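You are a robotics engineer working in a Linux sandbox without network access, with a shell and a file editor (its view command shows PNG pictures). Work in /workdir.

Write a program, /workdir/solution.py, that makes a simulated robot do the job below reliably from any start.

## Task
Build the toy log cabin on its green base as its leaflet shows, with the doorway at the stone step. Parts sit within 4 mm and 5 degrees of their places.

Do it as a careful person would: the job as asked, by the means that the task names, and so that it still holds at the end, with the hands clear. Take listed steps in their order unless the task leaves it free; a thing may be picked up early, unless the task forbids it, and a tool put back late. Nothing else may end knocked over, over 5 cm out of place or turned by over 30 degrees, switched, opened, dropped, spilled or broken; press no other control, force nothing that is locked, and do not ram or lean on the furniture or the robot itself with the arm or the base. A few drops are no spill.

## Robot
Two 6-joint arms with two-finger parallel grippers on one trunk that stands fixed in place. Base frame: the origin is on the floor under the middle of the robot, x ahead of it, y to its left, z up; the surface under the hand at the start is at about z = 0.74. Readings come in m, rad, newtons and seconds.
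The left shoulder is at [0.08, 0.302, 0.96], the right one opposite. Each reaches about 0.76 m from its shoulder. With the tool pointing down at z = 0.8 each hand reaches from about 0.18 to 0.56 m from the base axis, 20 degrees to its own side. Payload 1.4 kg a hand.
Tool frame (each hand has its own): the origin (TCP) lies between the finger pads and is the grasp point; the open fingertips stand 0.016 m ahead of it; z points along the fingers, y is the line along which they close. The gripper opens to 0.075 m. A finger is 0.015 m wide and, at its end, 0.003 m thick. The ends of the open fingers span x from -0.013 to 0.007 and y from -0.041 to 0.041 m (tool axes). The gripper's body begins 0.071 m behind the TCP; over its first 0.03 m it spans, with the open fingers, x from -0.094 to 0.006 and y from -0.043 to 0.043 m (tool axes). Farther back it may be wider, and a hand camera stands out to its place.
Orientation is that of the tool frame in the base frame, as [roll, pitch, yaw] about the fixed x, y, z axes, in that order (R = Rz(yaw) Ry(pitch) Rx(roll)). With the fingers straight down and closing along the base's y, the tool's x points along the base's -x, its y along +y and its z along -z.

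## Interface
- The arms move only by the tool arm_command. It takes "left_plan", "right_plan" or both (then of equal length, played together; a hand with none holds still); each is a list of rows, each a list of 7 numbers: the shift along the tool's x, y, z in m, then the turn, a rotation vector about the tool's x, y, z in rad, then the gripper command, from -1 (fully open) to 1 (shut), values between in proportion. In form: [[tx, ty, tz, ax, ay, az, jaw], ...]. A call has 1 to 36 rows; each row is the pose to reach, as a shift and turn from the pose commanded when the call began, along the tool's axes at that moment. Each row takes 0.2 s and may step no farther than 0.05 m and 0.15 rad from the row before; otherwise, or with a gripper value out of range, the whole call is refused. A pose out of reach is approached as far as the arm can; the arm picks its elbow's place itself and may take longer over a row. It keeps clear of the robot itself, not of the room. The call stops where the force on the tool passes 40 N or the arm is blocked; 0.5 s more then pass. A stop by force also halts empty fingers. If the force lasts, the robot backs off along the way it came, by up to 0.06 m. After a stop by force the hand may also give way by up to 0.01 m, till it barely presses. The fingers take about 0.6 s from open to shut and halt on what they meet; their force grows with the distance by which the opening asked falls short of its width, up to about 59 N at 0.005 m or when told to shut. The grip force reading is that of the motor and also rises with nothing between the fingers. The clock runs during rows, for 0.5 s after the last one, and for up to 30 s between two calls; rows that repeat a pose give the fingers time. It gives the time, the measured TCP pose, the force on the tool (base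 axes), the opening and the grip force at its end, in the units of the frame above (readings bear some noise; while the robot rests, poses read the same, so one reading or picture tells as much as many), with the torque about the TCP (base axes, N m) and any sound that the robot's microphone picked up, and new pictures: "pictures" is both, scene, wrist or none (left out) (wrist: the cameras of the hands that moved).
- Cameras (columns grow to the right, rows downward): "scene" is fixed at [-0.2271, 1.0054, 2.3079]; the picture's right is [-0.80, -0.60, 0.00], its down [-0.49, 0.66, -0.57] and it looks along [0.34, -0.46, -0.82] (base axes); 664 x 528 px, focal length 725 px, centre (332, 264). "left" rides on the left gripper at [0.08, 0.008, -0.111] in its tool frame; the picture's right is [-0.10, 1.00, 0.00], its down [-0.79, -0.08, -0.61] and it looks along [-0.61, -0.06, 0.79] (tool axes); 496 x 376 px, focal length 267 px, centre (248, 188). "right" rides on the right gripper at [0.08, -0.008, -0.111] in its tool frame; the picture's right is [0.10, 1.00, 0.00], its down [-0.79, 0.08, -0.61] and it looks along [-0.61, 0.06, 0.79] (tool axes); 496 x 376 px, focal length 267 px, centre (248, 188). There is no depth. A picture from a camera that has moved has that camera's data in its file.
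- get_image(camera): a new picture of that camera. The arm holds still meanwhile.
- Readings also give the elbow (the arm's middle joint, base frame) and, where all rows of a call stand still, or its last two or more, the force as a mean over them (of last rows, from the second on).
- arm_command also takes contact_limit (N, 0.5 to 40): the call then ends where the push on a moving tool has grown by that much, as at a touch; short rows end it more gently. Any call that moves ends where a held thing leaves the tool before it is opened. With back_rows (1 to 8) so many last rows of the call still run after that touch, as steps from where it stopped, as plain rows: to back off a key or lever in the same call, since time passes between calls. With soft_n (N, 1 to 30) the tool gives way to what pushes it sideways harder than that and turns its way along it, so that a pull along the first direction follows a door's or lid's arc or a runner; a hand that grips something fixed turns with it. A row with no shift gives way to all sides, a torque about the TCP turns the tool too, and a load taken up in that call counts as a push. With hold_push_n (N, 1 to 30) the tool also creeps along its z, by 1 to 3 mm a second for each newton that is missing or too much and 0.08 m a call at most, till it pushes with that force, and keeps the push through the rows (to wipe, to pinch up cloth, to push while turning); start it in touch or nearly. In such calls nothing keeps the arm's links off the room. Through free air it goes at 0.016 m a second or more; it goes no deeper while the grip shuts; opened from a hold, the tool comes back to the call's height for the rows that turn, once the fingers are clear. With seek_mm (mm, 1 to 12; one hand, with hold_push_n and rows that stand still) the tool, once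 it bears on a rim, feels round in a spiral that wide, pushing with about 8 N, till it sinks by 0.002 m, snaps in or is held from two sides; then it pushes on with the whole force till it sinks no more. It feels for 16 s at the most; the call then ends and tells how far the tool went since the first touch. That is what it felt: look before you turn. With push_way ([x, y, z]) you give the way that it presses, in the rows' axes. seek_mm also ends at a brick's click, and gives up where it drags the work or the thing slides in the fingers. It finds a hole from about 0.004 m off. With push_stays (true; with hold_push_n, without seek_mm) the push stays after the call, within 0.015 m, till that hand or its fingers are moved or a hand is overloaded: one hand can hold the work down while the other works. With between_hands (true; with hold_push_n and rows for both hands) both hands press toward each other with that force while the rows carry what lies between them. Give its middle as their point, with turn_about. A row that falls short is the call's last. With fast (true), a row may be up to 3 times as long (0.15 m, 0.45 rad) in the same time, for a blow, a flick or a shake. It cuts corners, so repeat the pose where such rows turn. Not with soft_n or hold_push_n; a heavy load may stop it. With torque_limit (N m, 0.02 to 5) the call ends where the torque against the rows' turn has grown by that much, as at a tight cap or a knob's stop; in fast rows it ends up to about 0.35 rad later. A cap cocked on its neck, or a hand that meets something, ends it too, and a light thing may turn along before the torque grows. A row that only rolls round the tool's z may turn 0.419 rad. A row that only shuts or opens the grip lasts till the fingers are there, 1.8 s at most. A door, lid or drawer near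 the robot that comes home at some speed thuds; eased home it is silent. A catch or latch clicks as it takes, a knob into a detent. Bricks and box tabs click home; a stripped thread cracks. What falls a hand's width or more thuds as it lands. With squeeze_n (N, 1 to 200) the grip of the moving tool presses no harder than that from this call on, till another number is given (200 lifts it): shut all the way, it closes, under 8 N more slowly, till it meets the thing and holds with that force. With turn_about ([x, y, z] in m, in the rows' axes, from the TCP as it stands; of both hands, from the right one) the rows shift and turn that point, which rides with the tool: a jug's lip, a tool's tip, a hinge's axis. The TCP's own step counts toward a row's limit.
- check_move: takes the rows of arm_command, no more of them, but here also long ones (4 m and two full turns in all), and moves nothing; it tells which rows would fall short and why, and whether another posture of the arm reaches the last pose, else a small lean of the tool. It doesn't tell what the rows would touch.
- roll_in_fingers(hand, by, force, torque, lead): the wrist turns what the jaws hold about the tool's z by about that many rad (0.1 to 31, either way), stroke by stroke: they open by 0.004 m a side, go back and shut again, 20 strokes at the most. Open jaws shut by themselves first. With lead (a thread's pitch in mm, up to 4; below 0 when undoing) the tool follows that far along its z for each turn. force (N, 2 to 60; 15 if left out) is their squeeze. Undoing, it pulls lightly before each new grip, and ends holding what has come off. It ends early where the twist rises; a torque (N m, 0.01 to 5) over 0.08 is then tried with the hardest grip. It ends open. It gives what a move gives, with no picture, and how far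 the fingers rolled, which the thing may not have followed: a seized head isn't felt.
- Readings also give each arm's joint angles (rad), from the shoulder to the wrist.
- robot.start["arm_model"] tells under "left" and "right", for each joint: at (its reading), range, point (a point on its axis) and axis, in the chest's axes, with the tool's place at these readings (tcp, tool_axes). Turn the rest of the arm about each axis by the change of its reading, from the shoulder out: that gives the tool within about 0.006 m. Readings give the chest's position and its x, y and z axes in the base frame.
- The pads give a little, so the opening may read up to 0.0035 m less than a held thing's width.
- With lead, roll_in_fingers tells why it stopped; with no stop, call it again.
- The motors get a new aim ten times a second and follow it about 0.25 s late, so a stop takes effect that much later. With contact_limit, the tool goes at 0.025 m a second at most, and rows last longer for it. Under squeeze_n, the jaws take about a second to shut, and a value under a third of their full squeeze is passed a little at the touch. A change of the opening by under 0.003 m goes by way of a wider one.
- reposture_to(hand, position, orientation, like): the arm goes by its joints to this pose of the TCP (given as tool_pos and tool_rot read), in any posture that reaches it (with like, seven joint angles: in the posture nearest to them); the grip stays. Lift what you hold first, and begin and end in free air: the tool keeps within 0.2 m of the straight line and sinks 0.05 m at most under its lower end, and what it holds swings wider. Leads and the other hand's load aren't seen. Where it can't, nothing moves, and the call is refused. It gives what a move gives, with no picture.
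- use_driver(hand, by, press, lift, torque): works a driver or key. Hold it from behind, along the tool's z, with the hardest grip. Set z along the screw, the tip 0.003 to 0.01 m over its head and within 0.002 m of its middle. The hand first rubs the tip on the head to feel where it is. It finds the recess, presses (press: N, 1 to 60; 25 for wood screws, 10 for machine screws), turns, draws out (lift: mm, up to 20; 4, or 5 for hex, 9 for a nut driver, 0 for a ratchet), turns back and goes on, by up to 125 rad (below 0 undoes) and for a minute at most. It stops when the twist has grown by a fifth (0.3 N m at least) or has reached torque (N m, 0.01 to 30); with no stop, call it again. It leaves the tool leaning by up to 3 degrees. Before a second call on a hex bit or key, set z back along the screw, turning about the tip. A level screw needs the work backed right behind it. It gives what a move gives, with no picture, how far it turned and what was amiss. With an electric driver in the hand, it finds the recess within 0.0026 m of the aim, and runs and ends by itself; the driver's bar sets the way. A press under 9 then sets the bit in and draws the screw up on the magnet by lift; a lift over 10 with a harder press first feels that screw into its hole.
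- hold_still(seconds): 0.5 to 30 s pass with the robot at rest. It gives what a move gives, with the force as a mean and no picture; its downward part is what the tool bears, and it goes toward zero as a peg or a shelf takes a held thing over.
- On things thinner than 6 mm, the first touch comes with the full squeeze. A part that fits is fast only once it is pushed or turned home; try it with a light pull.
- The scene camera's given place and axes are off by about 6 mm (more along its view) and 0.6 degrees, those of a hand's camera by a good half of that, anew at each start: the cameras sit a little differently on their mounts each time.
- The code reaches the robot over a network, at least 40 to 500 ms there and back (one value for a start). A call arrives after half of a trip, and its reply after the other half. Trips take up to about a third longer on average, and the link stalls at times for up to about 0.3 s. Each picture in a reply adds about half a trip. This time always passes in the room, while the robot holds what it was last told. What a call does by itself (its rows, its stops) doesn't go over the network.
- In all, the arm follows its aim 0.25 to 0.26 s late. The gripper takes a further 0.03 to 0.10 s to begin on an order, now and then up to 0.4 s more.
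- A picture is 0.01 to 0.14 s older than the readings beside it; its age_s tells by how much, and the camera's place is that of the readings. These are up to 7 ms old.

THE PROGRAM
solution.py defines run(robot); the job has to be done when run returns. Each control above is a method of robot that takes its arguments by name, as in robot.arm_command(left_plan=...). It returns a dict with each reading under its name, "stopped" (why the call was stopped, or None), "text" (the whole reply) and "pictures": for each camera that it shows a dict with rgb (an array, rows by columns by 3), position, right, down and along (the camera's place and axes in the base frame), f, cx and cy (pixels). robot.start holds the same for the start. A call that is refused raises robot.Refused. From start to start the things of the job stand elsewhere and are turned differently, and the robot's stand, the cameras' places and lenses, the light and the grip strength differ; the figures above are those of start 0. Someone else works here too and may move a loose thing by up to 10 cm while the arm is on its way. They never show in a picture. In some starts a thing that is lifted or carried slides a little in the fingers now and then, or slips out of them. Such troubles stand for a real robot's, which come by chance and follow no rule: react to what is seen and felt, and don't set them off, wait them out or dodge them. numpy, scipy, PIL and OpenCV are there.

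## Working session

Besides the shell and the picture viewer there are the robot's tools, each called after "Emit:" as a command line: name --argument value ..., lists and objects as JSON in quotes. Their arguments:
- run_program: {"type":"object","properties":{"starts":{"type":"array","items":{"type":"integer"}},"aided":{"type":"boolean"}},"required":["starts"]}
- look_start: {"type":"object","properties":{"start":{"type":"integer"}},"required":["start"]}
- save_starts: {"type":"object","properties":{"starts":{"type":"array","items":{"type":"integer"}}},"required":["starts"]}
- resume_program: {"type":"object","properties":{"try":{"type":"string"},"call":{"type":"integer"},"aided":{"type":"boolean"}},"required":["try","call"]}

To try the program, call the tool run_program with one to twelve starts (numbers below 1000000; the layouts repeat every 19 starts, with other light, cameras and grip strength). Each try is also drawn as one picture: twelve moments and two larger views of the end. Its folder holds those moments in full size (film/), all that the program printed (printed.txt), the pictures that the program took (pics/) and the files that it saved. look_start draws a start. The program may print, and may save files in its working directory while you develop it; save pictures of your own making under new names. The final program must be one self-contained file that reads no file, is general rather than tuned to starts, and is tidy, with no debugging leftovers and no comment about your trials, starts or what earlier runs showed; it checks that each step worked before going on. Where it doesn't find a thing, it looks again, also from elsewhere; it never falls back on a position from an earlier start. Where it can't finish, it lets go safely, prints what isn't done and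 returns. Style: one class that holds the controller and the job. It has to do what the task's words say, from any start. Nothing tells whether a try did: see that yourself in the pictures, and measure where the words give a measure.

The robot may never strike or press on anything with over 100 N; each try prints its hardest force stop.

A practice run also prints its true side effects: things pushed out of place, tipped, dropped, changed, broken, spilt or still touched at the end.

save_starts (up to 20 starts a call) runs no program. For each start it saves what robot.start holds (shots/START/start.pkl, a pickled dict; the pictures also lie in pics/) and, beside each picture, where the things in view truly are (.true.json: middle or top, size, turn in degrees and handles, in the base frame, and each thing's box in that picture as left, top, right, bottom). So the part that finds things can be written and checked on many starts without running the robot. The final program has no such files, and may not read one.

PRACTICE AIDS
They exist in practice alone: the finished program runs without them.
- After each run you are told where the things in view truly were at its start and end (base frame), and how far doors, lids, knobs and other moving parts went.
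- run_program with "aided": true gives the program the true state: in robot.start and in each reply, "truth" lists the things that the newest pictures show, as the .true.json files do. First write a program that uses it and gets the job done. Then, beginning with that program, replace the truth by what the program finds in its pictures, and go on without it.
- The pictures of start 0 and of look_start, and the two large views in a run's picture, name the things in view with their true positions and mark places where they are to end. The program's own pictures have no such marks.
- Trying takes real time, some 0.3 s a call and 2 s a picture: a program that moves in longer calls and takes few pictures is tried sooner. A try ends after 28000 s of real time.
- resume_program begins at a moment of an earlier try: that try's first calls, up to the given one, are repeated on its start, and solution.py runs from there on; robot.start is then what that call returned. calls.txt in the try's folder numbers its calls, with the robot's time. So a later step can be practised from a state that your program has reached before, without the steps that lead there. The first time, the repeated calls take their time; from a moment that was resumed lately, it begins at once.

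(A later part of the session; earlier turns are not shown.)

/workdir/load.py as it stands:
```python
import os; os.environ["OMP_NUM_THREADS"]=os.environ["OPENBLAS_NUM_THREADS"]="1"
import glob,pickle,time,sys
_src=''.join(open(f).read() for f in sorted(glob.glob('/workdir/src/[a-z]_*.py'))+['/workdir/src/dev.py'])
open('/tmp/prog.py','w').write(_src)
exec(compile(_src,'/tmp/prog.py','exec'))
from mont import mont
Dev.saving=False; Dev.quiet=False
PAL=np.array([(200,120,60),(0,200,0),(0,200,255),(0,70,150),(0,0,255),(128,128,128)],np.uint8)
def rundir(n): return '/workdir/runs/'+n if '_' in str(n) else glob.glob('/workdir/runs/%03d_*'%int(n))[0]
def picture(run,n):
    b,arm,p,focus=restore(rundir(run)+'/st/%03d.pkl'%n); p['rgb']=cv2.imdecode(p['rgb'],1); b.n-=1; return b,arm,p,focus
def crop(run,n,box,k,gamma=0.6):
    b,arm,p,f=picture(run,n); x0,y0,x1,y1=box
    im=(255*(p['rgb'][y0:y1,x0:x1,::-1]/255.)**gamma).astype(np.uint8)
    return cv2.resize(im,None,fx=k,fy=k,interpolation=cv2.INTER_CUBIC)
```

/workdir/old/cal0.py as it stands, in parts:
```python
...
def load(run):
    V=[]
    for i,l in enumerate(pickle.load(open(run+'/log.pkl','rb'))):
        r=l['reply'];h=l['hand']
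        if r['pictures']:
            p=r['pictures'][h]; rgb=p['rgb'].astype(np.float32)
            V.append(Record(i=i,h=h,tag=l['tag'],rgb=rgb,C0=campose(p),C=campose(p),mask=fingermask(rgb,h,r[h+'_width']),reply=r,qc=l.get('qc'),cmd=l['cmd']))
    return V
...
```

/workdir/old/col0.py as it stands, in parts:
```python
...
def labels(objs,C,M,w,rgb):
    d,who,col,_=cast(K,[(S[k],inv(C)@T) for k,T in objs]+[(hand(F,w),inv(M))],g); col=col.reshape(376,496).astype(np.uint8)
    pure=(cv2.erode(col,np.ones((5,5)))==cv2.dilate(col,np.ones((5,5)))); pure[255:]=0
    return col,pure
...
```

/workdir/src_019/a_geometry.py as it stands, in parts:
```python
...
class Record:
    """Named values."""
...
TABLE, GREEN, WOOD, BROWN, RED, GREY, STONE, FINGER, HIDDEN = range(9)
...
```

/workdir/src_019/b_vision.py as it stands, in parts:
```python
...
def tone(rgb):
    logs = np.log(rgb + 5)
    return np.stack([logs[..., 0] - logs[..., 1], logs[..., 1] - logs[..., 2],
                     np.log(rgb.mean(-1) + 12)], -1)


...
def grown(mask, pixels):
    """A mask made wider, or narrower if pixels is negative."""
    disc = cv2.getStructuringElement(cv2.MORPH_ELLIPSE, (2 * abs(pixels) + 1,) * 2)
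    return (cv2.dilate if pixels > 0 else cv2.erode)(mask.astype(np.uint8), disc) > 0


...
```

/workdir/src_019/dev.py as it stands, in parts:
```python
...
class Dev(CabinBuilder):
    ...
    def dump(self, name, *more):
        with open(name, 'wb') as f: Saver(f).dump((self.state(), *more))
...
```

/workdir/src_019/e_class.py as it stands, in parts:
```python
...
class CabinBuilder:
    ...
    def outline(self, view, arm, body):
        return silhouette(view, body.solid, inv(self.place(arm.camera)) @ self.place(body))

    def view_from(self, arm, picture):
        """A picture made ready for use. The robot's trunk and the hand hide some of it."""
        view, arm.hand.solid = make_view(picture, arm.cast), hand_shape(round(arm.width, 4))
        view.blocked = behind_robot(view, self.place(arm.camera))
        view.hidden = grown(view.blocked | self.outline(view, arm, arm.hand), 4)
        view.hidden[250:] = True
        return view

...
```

```bash
cd /workdir; head -c 600 shots/57/pics/000_left.true.json; echo; sed -n '75,296p' src/b_vision.py
```

```text
{"time_s": 0.0, "things": [{"name": "cabin base", "centre": [0.345, 0.111, 0.756], "size": [0.22, 0.19, 0.032], "yaw": 86.0, "tilt": 0, "foot_top_z": [0.74, 0.772], "box": [6, 27, 230, 181]}, {"name": "short log", "centre": [0.348, 0.514, 0.75], "size": [0.054, 0.021, 0.019], "yaw": -112.0, "tilt": 0, "foot_top_z": [0.74, 0.759], "box": [447, 73, 496, 105]}, {"name": "short log", "centre": [0.283, 0.512, 0.75], "size": [0.054, 0.021, 0.019], "yaw": -173.0, "tilt": 0, "foot_top_z": [0.74, 0.759], "box": [479, 0, 496, 57]}, {"name": "long log", "centre": [0.301, 0.356, 0.75], "size": [0.164, 0.0
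    return mask > 0


def behind_robot(view, camera):
    """The pixels in which the robot's own shoulder plate shows."""
    ways = rays(view, np.argwhere(view.labels >= 0)[:, ::-1] + 0.5) @ camera[:3, :3].T
    sides = np.array([SHAPES['robot'].low, SHAPES['robot'].high]) - camera[:3, 3]
    one, other = sides[..., None] / (ways.T + 1e-12)
    entry = np.minimum(one, other).max(0)
    return ((entry > 0) & (entry < np.maximum(one, other).min(0))).reshape(view.labels.shape)


def cast_rays(view, solids, places, pixels):
    """Depth, shape, colour and normal of what lies nearest behind each pixel."""
    ways, count = rays(view, pixels), len(pixels)
    depth, owner = np.full(count, 9.0), np.full(count, -1)
    colour, normal = np.full(count, TABLE), np.zeros((count, 3))

    def within(among, corners):
        box = project(view, corners)
        return among[((pixels[among] >= box.min(0)) & (pixels[among] <= box.max(0))).all(1)]

    for i, (solid, place) in enumerate(zip(solids, places)):
        near = within(np.arange(count), carry(place, solid.corners))
        eye = inv(place)[:3, 3]
        for part in solid.pieces if len(near) else ():
            k = within(near, carry(place, part.corners))
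            if not len(k):
                continue
            normals = part.normals @ place[:3, :3].T
            slope = ways[k] @ normals.T + 1e-12
            crossing = (part.offsets - part.normals @ eye) / slope
            entries = np.where(slope < 0, crossing, -9)
            entry = entries.max(1)
            hit = (entry > 0.01) & (entry < depth[k]) & (entry < np.where(slope > 0, crossing, 9).min(1))
            k = k[hit]
            depth[k], owner[k], colour[k] = entry[hit], i, part.colour
            normal[k] = normals[entries[hit].argmax(1)]
    return depth, owner, colour, normal


def edge_points(view, solid, place, spacing):
    """Points along the contours and creases that face the camera, and their normals in the picture."""
    start, end, one, other = np.moveaxis(solid.edges, 1, 0)
    to_eye = inv(place)[:3, 3] - start
    first, second = (to_eye * one).sum(1) > 0, (to_eye * other).sum(1) > 0
    depth = carry(place, (start + end) / 2)[:, 2]
    shown = np.flatnonzero((first != second) | (first & ((one * other).sum(1) < 0.7)))
    length = norm(end - start, axis=1)[shown] * view.focal / np.maximum(depth[shown], 0.06)
    counts = (length / spacing + shown * 0.618 % 1).astype(int)
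    edge = np.repeat(shown, counts)
    along = (np.arange(len(edge)) - np.repeat(counts.cumsum() - counts, counts) + 0.5) / np.repeat(counts, counts)
    points = start[edge] + along[:, None] * (end - start)[edge]
    seen = carry(place, points)
    pixels = project(view, seen)
    way = project(view, carry(place, points + MM * unit(end - start)[edge])) - pixels
    keep = ((seen[:, 2] > 0.03) & (pixels > 4).all(1) & (pixels < view.size - 4).all(1)
            & (norm(way, axis=1) * seen[:, 2] > 0.35 * MM * view.focal))
    return points[keep], seen[keep], unit(way[keep])[:, ::-1] * [-1, 1]


def visible_edges(view, solids, places):
    """The edge points that nothing hides, with the colours expected on their two sides."""
    found = [edge_points(view, solid, place, 3) for solid, place in zip(solids, places)]
    body = np.repeat(np.arange(len(found)), [len(f[0]) for f in found])
    points, seen, normals = (np.concatenate(x) for x in zip(*found))
    pixels = project(view, seen)
    probes = np.vstack([pixels + step * normals for step in (-0.15, 0.15, -2.2, 2.2)])
    depth, owner, colour, normal = (x.reshape(4, len(body), *x.shape[1:])
                                    for x in cast_rays(view, solids, places, probes))

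    def same(i, j):
        return (colour[i] == colour[j]) & ((normal[i] * normal[j]).sum(1) > 0.7)

    ahead = seen[:, 2] - depth[:2]
    shown = (ahead * abs((normal[:2] * unit(seen)).sum(-1)) < 0.4 * MM).all(0) & (owner[:2] == body).any(0)
    step = ~same(0, 1) | (owner[0] != owner[1]) | (abs(depth[0] - depth[1]) > 3 * MM)
    alone = np.where(colour[0] != colour[1], (colour[:2] == colour[2:]).all(0), same(0, 2) & same(1, 3))
    on_finger = (colour == FINGER).any(0)
    finger_rim = (body == 0) & (colour[0] != colour[1])
    keep = shown & step & alone & (colour != HIDDEN).all(0) & (~on_finger | finger_rim)
    keep &= ~view.blocked[tuple(pixels.astype(int).T[::-1])]
    for side, step in enumerate(both(7)):
        x, y = np.clip(pixels + step * normals, 0, view.size - 1).astype(int).T
        backdrop = finger_rim & (colour[side] == TABLE) & (view.labels[y, x] != GREY)
        colour[side, backdrop] = view.labels[y, x][backdrop]
    contrast = TONES[colour[1, keep]] - TONES[colour[0, keep]]
    gap = (contrast @ TONE_METRIC * contrast).sum(1)
    return Record(body=body[keep], points=points[keep], normals=normals[keep], coloured=gap > 9,
                  outward=(1.0 * (owner[0] == body) - (owner[1] == body))[keep],
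                  filter=contrast @ TONE_METRIC / np.maximum(gap, 1)[:, None])


def find_edges(view, edges, pixels, reach):
    """How far along its normal each edge lies from the given pixel, and how clear it is (0 to 1)."""
    steps = np.arange(-reach - 3, reach + 3.1, 0.5)
    lines = pixels[:, None] + steps[:, None] * edges.normals[:, None]
    along = edges.normals[:, None, ::-1] * [1, -1]
    profile = sum(sample(view.rgb, lines + side * along) for side in (-1, 0, 1)) / 3
    tones = tone(profile)
    change = tones[:, 4:] - tones[:, :-4]
    rise = np.where(edges.coloured[:, None], (change * edges.filter[:, None]).sum(-1),
                    1.5 * abs(change[..., 2]))
    rise, left, right, offsets = rise[:, 4:-4], rise[:, 3:-5], rise[:, 5:-3], steps[6:-6]
    rise = np.where((rise >= right) & (rise > left), rise, 0)
    best = (np.minimum(rise, 0.6) * np.exp(-(offsets / reach) ** 2)).argmax(1)
    row = np.arange(len(best))

    # The edge lies where the colour is an even mix of the colours on its two sides.
    window = profile[row[:, None], best[:, None] + 6 + np.arange(-4, 5)]
    mix = (window[:, :1] + window[:, -1:]) / 2
    level = np.where(edges.coloured[:, None], ((tone(window) - tone(mix)) * edges.filter[:, None]).sum(-1),
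                     ((window - mix) * (window[:, -1:] - mix)).sum(-1))
    crosses = (level[:, :-1] <= 0) & (level[:, 1:] > 0)
    k = np.where(crosses, abs(np.arange(8) - 3.5), 9).argmin(1)
    share = level[row, k] / np.minimum(level[row, k] - level[row, k + 1], -1e-9)
    clear = np.clip((rise[row, best] - 0.12) / 0.25, 0, 1) * crosses.any(1)
    return np.where(clear > 0, offsets[best] + (k - 4 + share) / 2, 0), clear


def edge_motion(view, edges, places):
    """The pixel of each edge point, and how a twist of its body moves it along its normal."""
    frames = places[edges.body]
    seen = carry(frames, edges.points[:, None])[:, 0]
    slope = np.c_[edges.normals, -(edges.normals * seen[:, :2]).sum(1) / seen[:, 2]] * view.focal / seen[:, 2:]
    slope = (slope[:, None] @ frames[:, :3, :3])[:, 0]
    return project(view, seen), np.c_[slope, np.cross(edges.points, slope)]


def overlap(view, worth, corners, places):
    """The sum of worth under the convex outline of these corners, for each of several places."""
    sums = []
    for outline in np.clip(project(view, carry(places, corners)) - 0.5, -2000, 2000):
        low = np.clip(outline.min(0).astype(int), 0, view.size - 1)
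        high = np.clip(outline.max(0).astype(int) + 2, low + 1, view.size)
        mask = np.zeros((high - low)[::-1], np.uint8)
        cv2.fillConvexPoly(mask, cv2.convexHull(((outline - low) * 8).astype(np.int32)), 1, shift=3)
        sums.append(np.vdot(worth[low[1]:high[1], low[0]:high[0]], mask))
    return np.array(sums)


def climb(view, worth, corners, place, steps):
    """Moves a shape by ever smaller twists for as long as its overlap grows."""
    steps = np.vstack([np.zeros(6), steps, -steps])
    for scale in (1, 0.5, 0.25, 0.12):
        for _ in range(15):
            places = moved(place, steps * scale)
            scores = overlap(view, worth, corners, places)
            place = places[scores.argmax()]
            if scores.argmax() == 0:
                break
    return scores.max(), place


def colour_worth(view, colour, unknown):
    """How much each pixel speaks for a thing of this colour lying there."""
    table = np.full(HIDDEN, -1, np.float32)
    if colour in (WOOD, BROWN):
        table[[WOOD, BROWN]] = 0.5
    elif colour == GREEN:
        table[[WOOD, BROWN, RED, GREY]] = 0
    table[colour] = 1
    return table[view.labels] * ~unknown


def recognise(view, camera, blob, unknown, kinds):
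    """The kind of loose part that covers a blob best: its share of the blob, its name and its pose."""
    outside = np.where(view.labels == GREY, -0.1, 1) * ~grown(blob, 1)
    worth = (np.where(blob, 1, -outside) * ~unknown).astype(np.float32)
    pixels = np.argwhere(blob)[:, ::-1] + 0.5
    guesses = []
    for kind in kinds:
        solid = SHAPES[kind]
        middle = solid.bulk.mean(0)[2]
        centre = ground(view, camera, pixels, TABLE_Z - solid.low[2] + middle).mean(0) - middle * UP
        places = inv(camera) @ pose(centre) @ turned('z', np.arange(0, 180, 10))
        place = places[overlap(view, worth, solid.bulk, places).argmax()]
        score, place = climb(view, worth, solid.bulk, place, np.diag(spread(6, 6, 0, 0, 0, 5))[[0, 1, 5]])
        hue = (view.labels[blob] == solid.colour).mean()
        fits = carry(camera @ place, solid.bulk)[:, 0].min() > TABLE_FRONT
        guesses.append((fits * score / len(pixels) - 0.1 * (1 - hue), kind, camera @ place))
    return max(guesses, key=lambda guess: guess[0])


def recognise_base(view, camera, unknown):
    """The base's place in the camera's frame; its sills and its step tell which way round it lies."""
    solid, worth = SHAPES['base'], colour_worth(view, GREEN, unknown)
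    green = grown(grown((view.labels == GREEN) & ~unknown, -3), 3)
    centre = np.median(ground(view, camera, np.argwhere(green)[:, ::-1], TABLE_Z + 0.02), 0) - 0.02 * UP
    grid = np.argwhere(~unknown[::3, ::3]) * 3
    labels, guesses = view.labels[tuple(grid.T)], []
    for place in inv(camera) @ pose(centre) @ turned('z', np.arange(0, 360, 30)):
        place = climb(view, worth, solid.bulk, place, np.diag(spread(20, 20, 0, 0, 0, 8))[[0, 1, 5]])[1]
        place = climb(view, worth, solid.bulk, place, np.diag(spread(6, 6, 6, 2, 2, 2)))[1]
        colours = cast_rays(view, [solid], [place], grid[:, ::-1] + 0.5)[2]
        guesses.append((((colours == GREEN) != (labels == GREEN)).sum() / max((colours == GREEN).sum(), 1), place))
    return min(guesses, key=lambda guess: guess[0])


def support(edges, slopes, found, body):
    """The share of a body's edges that were found, for the way of moving where it is least."""
    mine = edges.body == body
    rows = slopes[mine] * spread(1, 1, 1, 1, 1, 1) * np.where(edges.coloured[mine], 1, 0.4)[:, None]
    every, some = (rows.T @ (rows * share) + 10 * np.eye(6) for share in (1, found[mine, None]))
    return np.linalg.eigvals(inv(every) @ some).real.min() * min(mine.sum() / 20, 1)


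def is_gone(absence, backing):
    """Whether so much ground shows in a body's outline, and so few of its edges, that it isn't there."""
    return (absence > 0.2 + 0.3 * backing) & (backing < 0.7)


def normal_equations(edges, slopes, miss, weight, count):
    """Least squares for the twists of all bodies. Blur may make each outline a little fat or thin."""
    information, pull = np.zeros((count, 6, count, 6)), np.zeros((count, 6))
    terms = np.c_[slopes, miss, edges.outward]
    for body in range(count):
        mine = edges.body == body
        sums = terms[mine].T @ (terms * weight[:, None])[mine]
        sums -= np.outer(sums[7], sums[7]) / (sums[7, 7] + 0.25 ** -2)
        information[body, :, body], pull[body] = sums[:6, :6], sums[:6, 6]
    return information.reshape(6 * count, -1), pull.ravel()
```

```bash
cd /workdir; cat > col3.py <<'EOF'
from load import *
import json
rng=np.random.default_rng(0); out=[]
for d in sorted(glob.glob('shots/*')):
    S=pickle.load(open(d+'/start.pkl','rb')); b=Dev(Record(start=S))
    for arm in b.arms:
        p=S['pictures'][arm.name]; v=b.view_from(arm,p); T=tone(cv2.GaussianBlur(v.rgb,(0,0),.7))-arm.cast
        hid=grown(v.hidden,14); n,lab,st,_=cv2.connectedComponentsWithStats(((v.labels!=TABLE)&~hid).astype(np.uint8))
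        M=[('finger',grown(b.outline(v,arm,arm.hand),-16)),('green',grown(v.labels==GREEN,-2)),('table',grown(v.labels==TABLE,-2))]
        for t in json.load(open(d+'/pics/000_%s.true.json'%arm.name))['things']:
            x0,y0,x1,y1=t['box']
            ok=[i for i in range(1,n) if st[i,0]>=x0-3 and st[i,1]>=y0-3 and st[i,0]+st[i,2]<=x1+3 and st[i,1]+st[i,3]<=y1+3 and st[i,4]>150]
            if ok and t['name']!='cabin base': M.append((t['name'],grown(lab==max(ok,key=lambda i:st[i,4]),-2)))
        for k,m in M:
            t=np.c_[T[m],v.labels[m],v.rgb[m]]
            if len(t)>30: out.append((d[6:],arm.name,k,t[rng.integers(len(t),size=300)].astype(np.float32),arm.cast))
pickle.dump(out,open('/tmp/col3.pkl','wb'))
EOF
python3 col3.py; cat > col4.py <<'EOF'
import pickle,numpy as np,collections,cv2
D=pickle.load(open('/tmp/col3.pkl','rb')); G=collections.defaultdict(list); C={}
for run,cam,k,t,c in D: G[('log' if 'log' in k else 'brown' if k[:3] in('gab','rid') else k),run,cam].append(t); C[run,cam]=c
cols={'log':(0,200,255),'brown':(0,70,150),'roof panel':(0,0,255),'chimney':(255,0,255),'finger':(90,90,90),'green':(0,200,0),'table':(200,120,60)}
im=np.full((600,1500,3),255,np.uint8)
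for K in cols:
    rows=[(np.bincount(np.vstack(v)[:,3].astype(int),minlength=6)/len(np.vstack(v)),k[1:]) for k,v in G.items() if k[0]==K]
    A=np.array([r[0] for r in rows]); print(K,len(A),'mean',A.mean(0).round(3),'max',A.max(0).round(2))
    if K=='log': print([(round(r[0][5],2),*r[1],C[r[1]].round(2).tolist()) for r in sorted(rows,key=lambda r:r[0][5])[-8:]])
    t=np.vstack([np.vstack(v) for k,v in G.items() if k[0]==K]); t=t[np.random.permutation(len(t))[:20000]]
    for j,(x,y) in enumerate([((t[:,0]+.4)*330,590-(t[:,1]+.3)*380),((t[:,0]+.4)*330,590-(t[:,2]+2)*210),((t[:,1]+.3)*330,590-(t[:,2]+2)*210)]):
        im[np.clip(y,0,599).astype(int),np.clip(x,0,499).astype(int)+500*j]=cols[K]
for j in range(3):
    for u in np.arange(-.2,1.1,.2): cv2.putText(im,'%.1f'%u,(int((u+(.3 if j==2 else .4))*330)+500*j,595),0,.4,0)
for u in np.arange(-.2,1.3,.2): cv2.putText(im,'b%.1f'%u,(0,int(590-(u+.3)*380)),0,.4,0)
for u in np.arange(-1.8,.8,.2): cv2.putText(im,'L%.1f'%u,(500,int(590-(u+2)*210)),0,.4,0)
cv2.imwrite('v/a.png',im)
EOF
python3 col4.py
```

```text
Traceback (most recent call last):
  File "/workdir/col3.py", line 11, in <module>
    x0,y0,x1,y1=t['box']
                ~^^^^^^^
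KeyError: 'box'
Traceback (most recent call last):
  File "/workdir/col4.py", line 2, in <module>
    D=pickle.load(open('/tmp/col3.pkl','rb')); G=collections.defaultdict(list); C={}
                  ~~~~^^^^^^^^^^^^^^^^^^^^^^
FileNotFoundError: [Errno 2] No such file or directory: '/tmp/col3.pkl'
```

View /workdir/v/a.png

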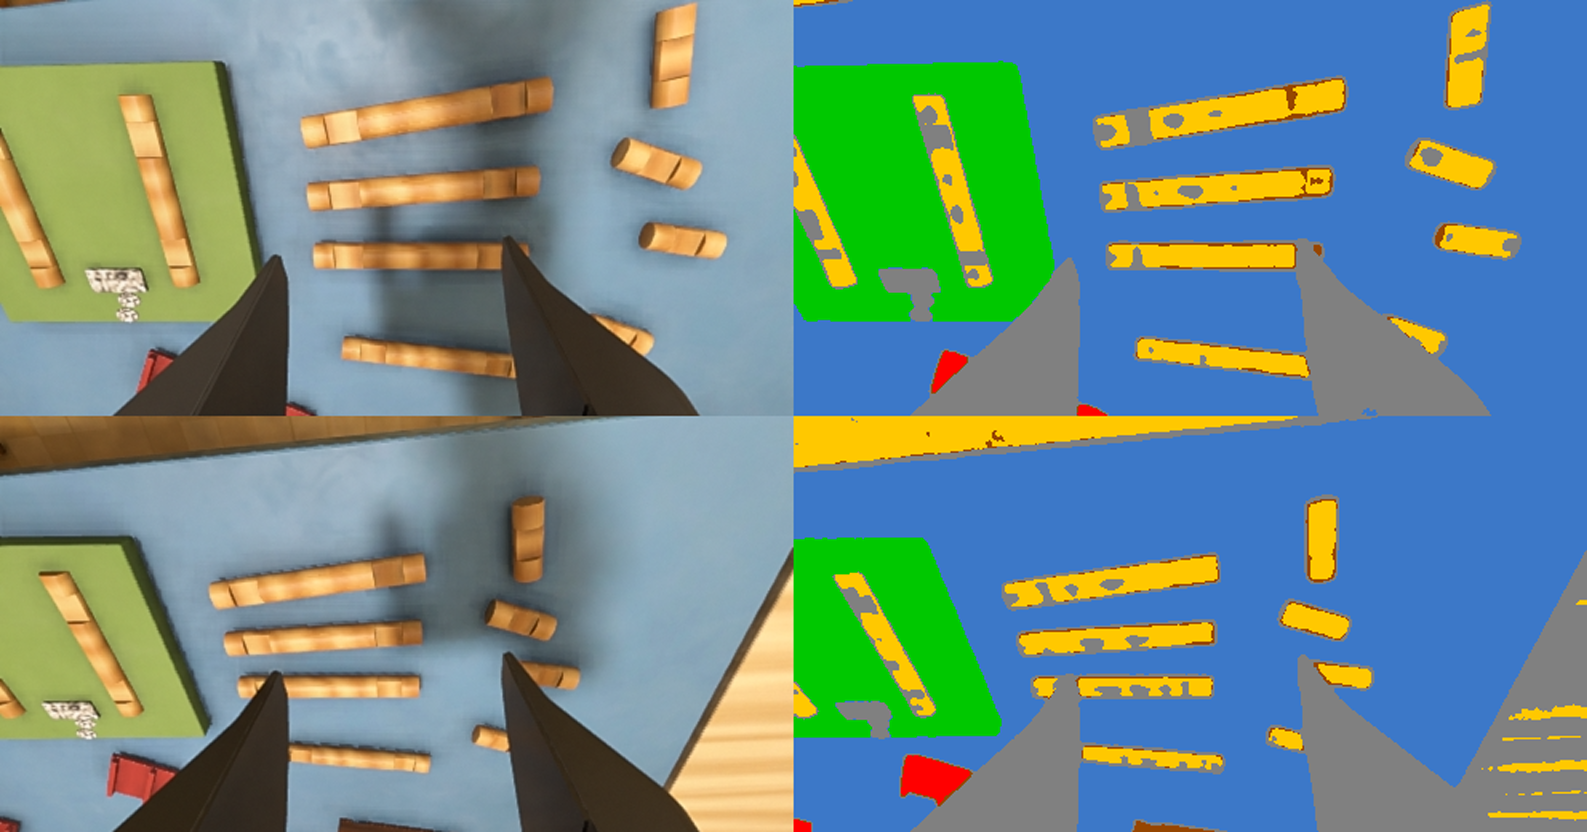

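```bash
cd /workdir && ls && wc -l src/*.py && cat col3.py col4.py
```

```text
__pycache__
build.sh
chk.py
col3.py
col4.py
ed.py
lb.py
load.py
mock.py
mont.py
old
pics
pl.py
runs
seg.sh
shots
sm.py
solution.py
src
src_012
src_013
src_015
src_019
start0
v
vw.py
   234 src/a_geometry.py
   296 src/b_vision.py
   141 src/c_arms.py
   181 src/d_job.py
    91 src/dev.py
   157 src/e_class.py
     0 src/extra.py
   201 src/f_look.py
   230 src/g_move.py
    77 src/h_survey.py
   136 src/i_plan.py
   212 src/j_work.py
    71 src/z_run.py
  2027 total
from load import *
import json
rng=np.random.default_rng(0); out=[]
for d in sorted(glob.glob('shots/*')):
    S=pickle.load(open(d+'/start.pkl','rb')); b=Dev(Record(start=S))
    for arm in b.arms:
        p=S['pictures'][arm.name]; v=b.view_from(arm,p); T=tone(cv2.GaussianBlur(v.rgb,(0,0),.7))-arm.cast
        hid=grown(v.hidden,14); n,lab,st,_=cv2.connectedComponentsWithStats(((v.labels!=TABLE)&~hid).astype(np.uint8))
        M=[('finger',grown(b.outline(v,arm,arm.hand),-16)),('green',grown(v.labels==GREEN,-2)),('table',grown(v.labels==TABLE,-2))]
        for t in json.load(open(d+'/pics/000_%s.true.json'%arm.name))['things']:
            x0,y0,x1,y1=t['box']
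            ok=[i for i in range(1,n) if st[i,0]>=x0-3 and st[i,1]>=y0-3 and st[i,0]+st[i,2]<=x1+3 and st[i,1]+st[i,3]<=y1+3 and st[i,4]>150]
            if ok and t['name']!='cabin base': M.append((t['name'],grown(lab==max(ok,key=lambda i:st[i,4]),-2)))
        for k,m in M:
            t=np.c_[T[m],v.labels[m],v.rgb[m]]
            if len(t)>30: out.append((d[6:],arm.name,k,t[rng.integers(len(t),size=300)].astype(np.float32),arm.cast))
pickle.dump(out,open('/tmp/col3.pkl','wb'))
import pickle,numpy as np,collections,cv2
D=pickle.load(open('/tmp/col3.pkl','rb')); G=collections.defaultdict(list); C={}
for run,cam,k,t,c in D: G[('log' if 'log' in k else 'brown' if k[:3] in('gab','rid') else k),run,cam].append(t); C[run,cam]=c
cols={'log':(0,200,255),'brown':(0,70,150),'roof panel':(0,0,255),'chimney':(255,0,255),'finger':(90,90,90),'green':(0,200,0),'table':(200,120,60)}
im=np.full((600,1500,3),255,np.uint8)
for K in cols:
    rows=[(np.bincount(np.vstack(v)[:,3].astype(int),minlength=6)/len(np.vstack(v)),k[1:]) for k,v in G.items() if k[0]==K]
    A=np.array([r[0] for r in rows]); print(K,len(A),'mean',A.mean(0).round(3),'max',A.max(0).round(2))
    if K=='log': print([(round(r[0][5],2),*r[1],C[r[1]].round(2).tolist()) for r in sorted(rows,key=lambda r:r[0][5])[-8:]])
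    t=np.vstack([np.vstack(v) for k,v in G.items() if k[0]==K]); t=t[np.random.permutation(len(t))[:20000]]
    for j,(x,y) in enumerate([((t[:,0]+.4)*330,590-(t[:,1]+.3)*380),((t[:,0]+.4)*330,590-(t[:,2]+2)*210),((t[:,1]+.3)*330,590-(t[:,2]+2)*210)]):
        im[np.clip(y,0,599).astype(int),np.clip(x,0,499).astype(int)+500*j]=cols[K]
for j in range(3):
    for u in np.arange(-.2,1.1,.2): cv2.putText(im,'%.1f'%u,(int((u+(.3 if j==2 else .4))*330)+500*j,595),0,.4,0)
for u in np.arange(-.2,1.3,.2): cv2.putText(im,'b%.1f'%u,(0,int(590-(u+.3)*380)),0,.4,0)
for u in np.arange(-1.8,.8,.2): cv2.putText(im,'L%.1f'%u,(500,int(590-(u+2)*210)),0,.4,0)
cv2.imwrite('v/a.png',im)
```

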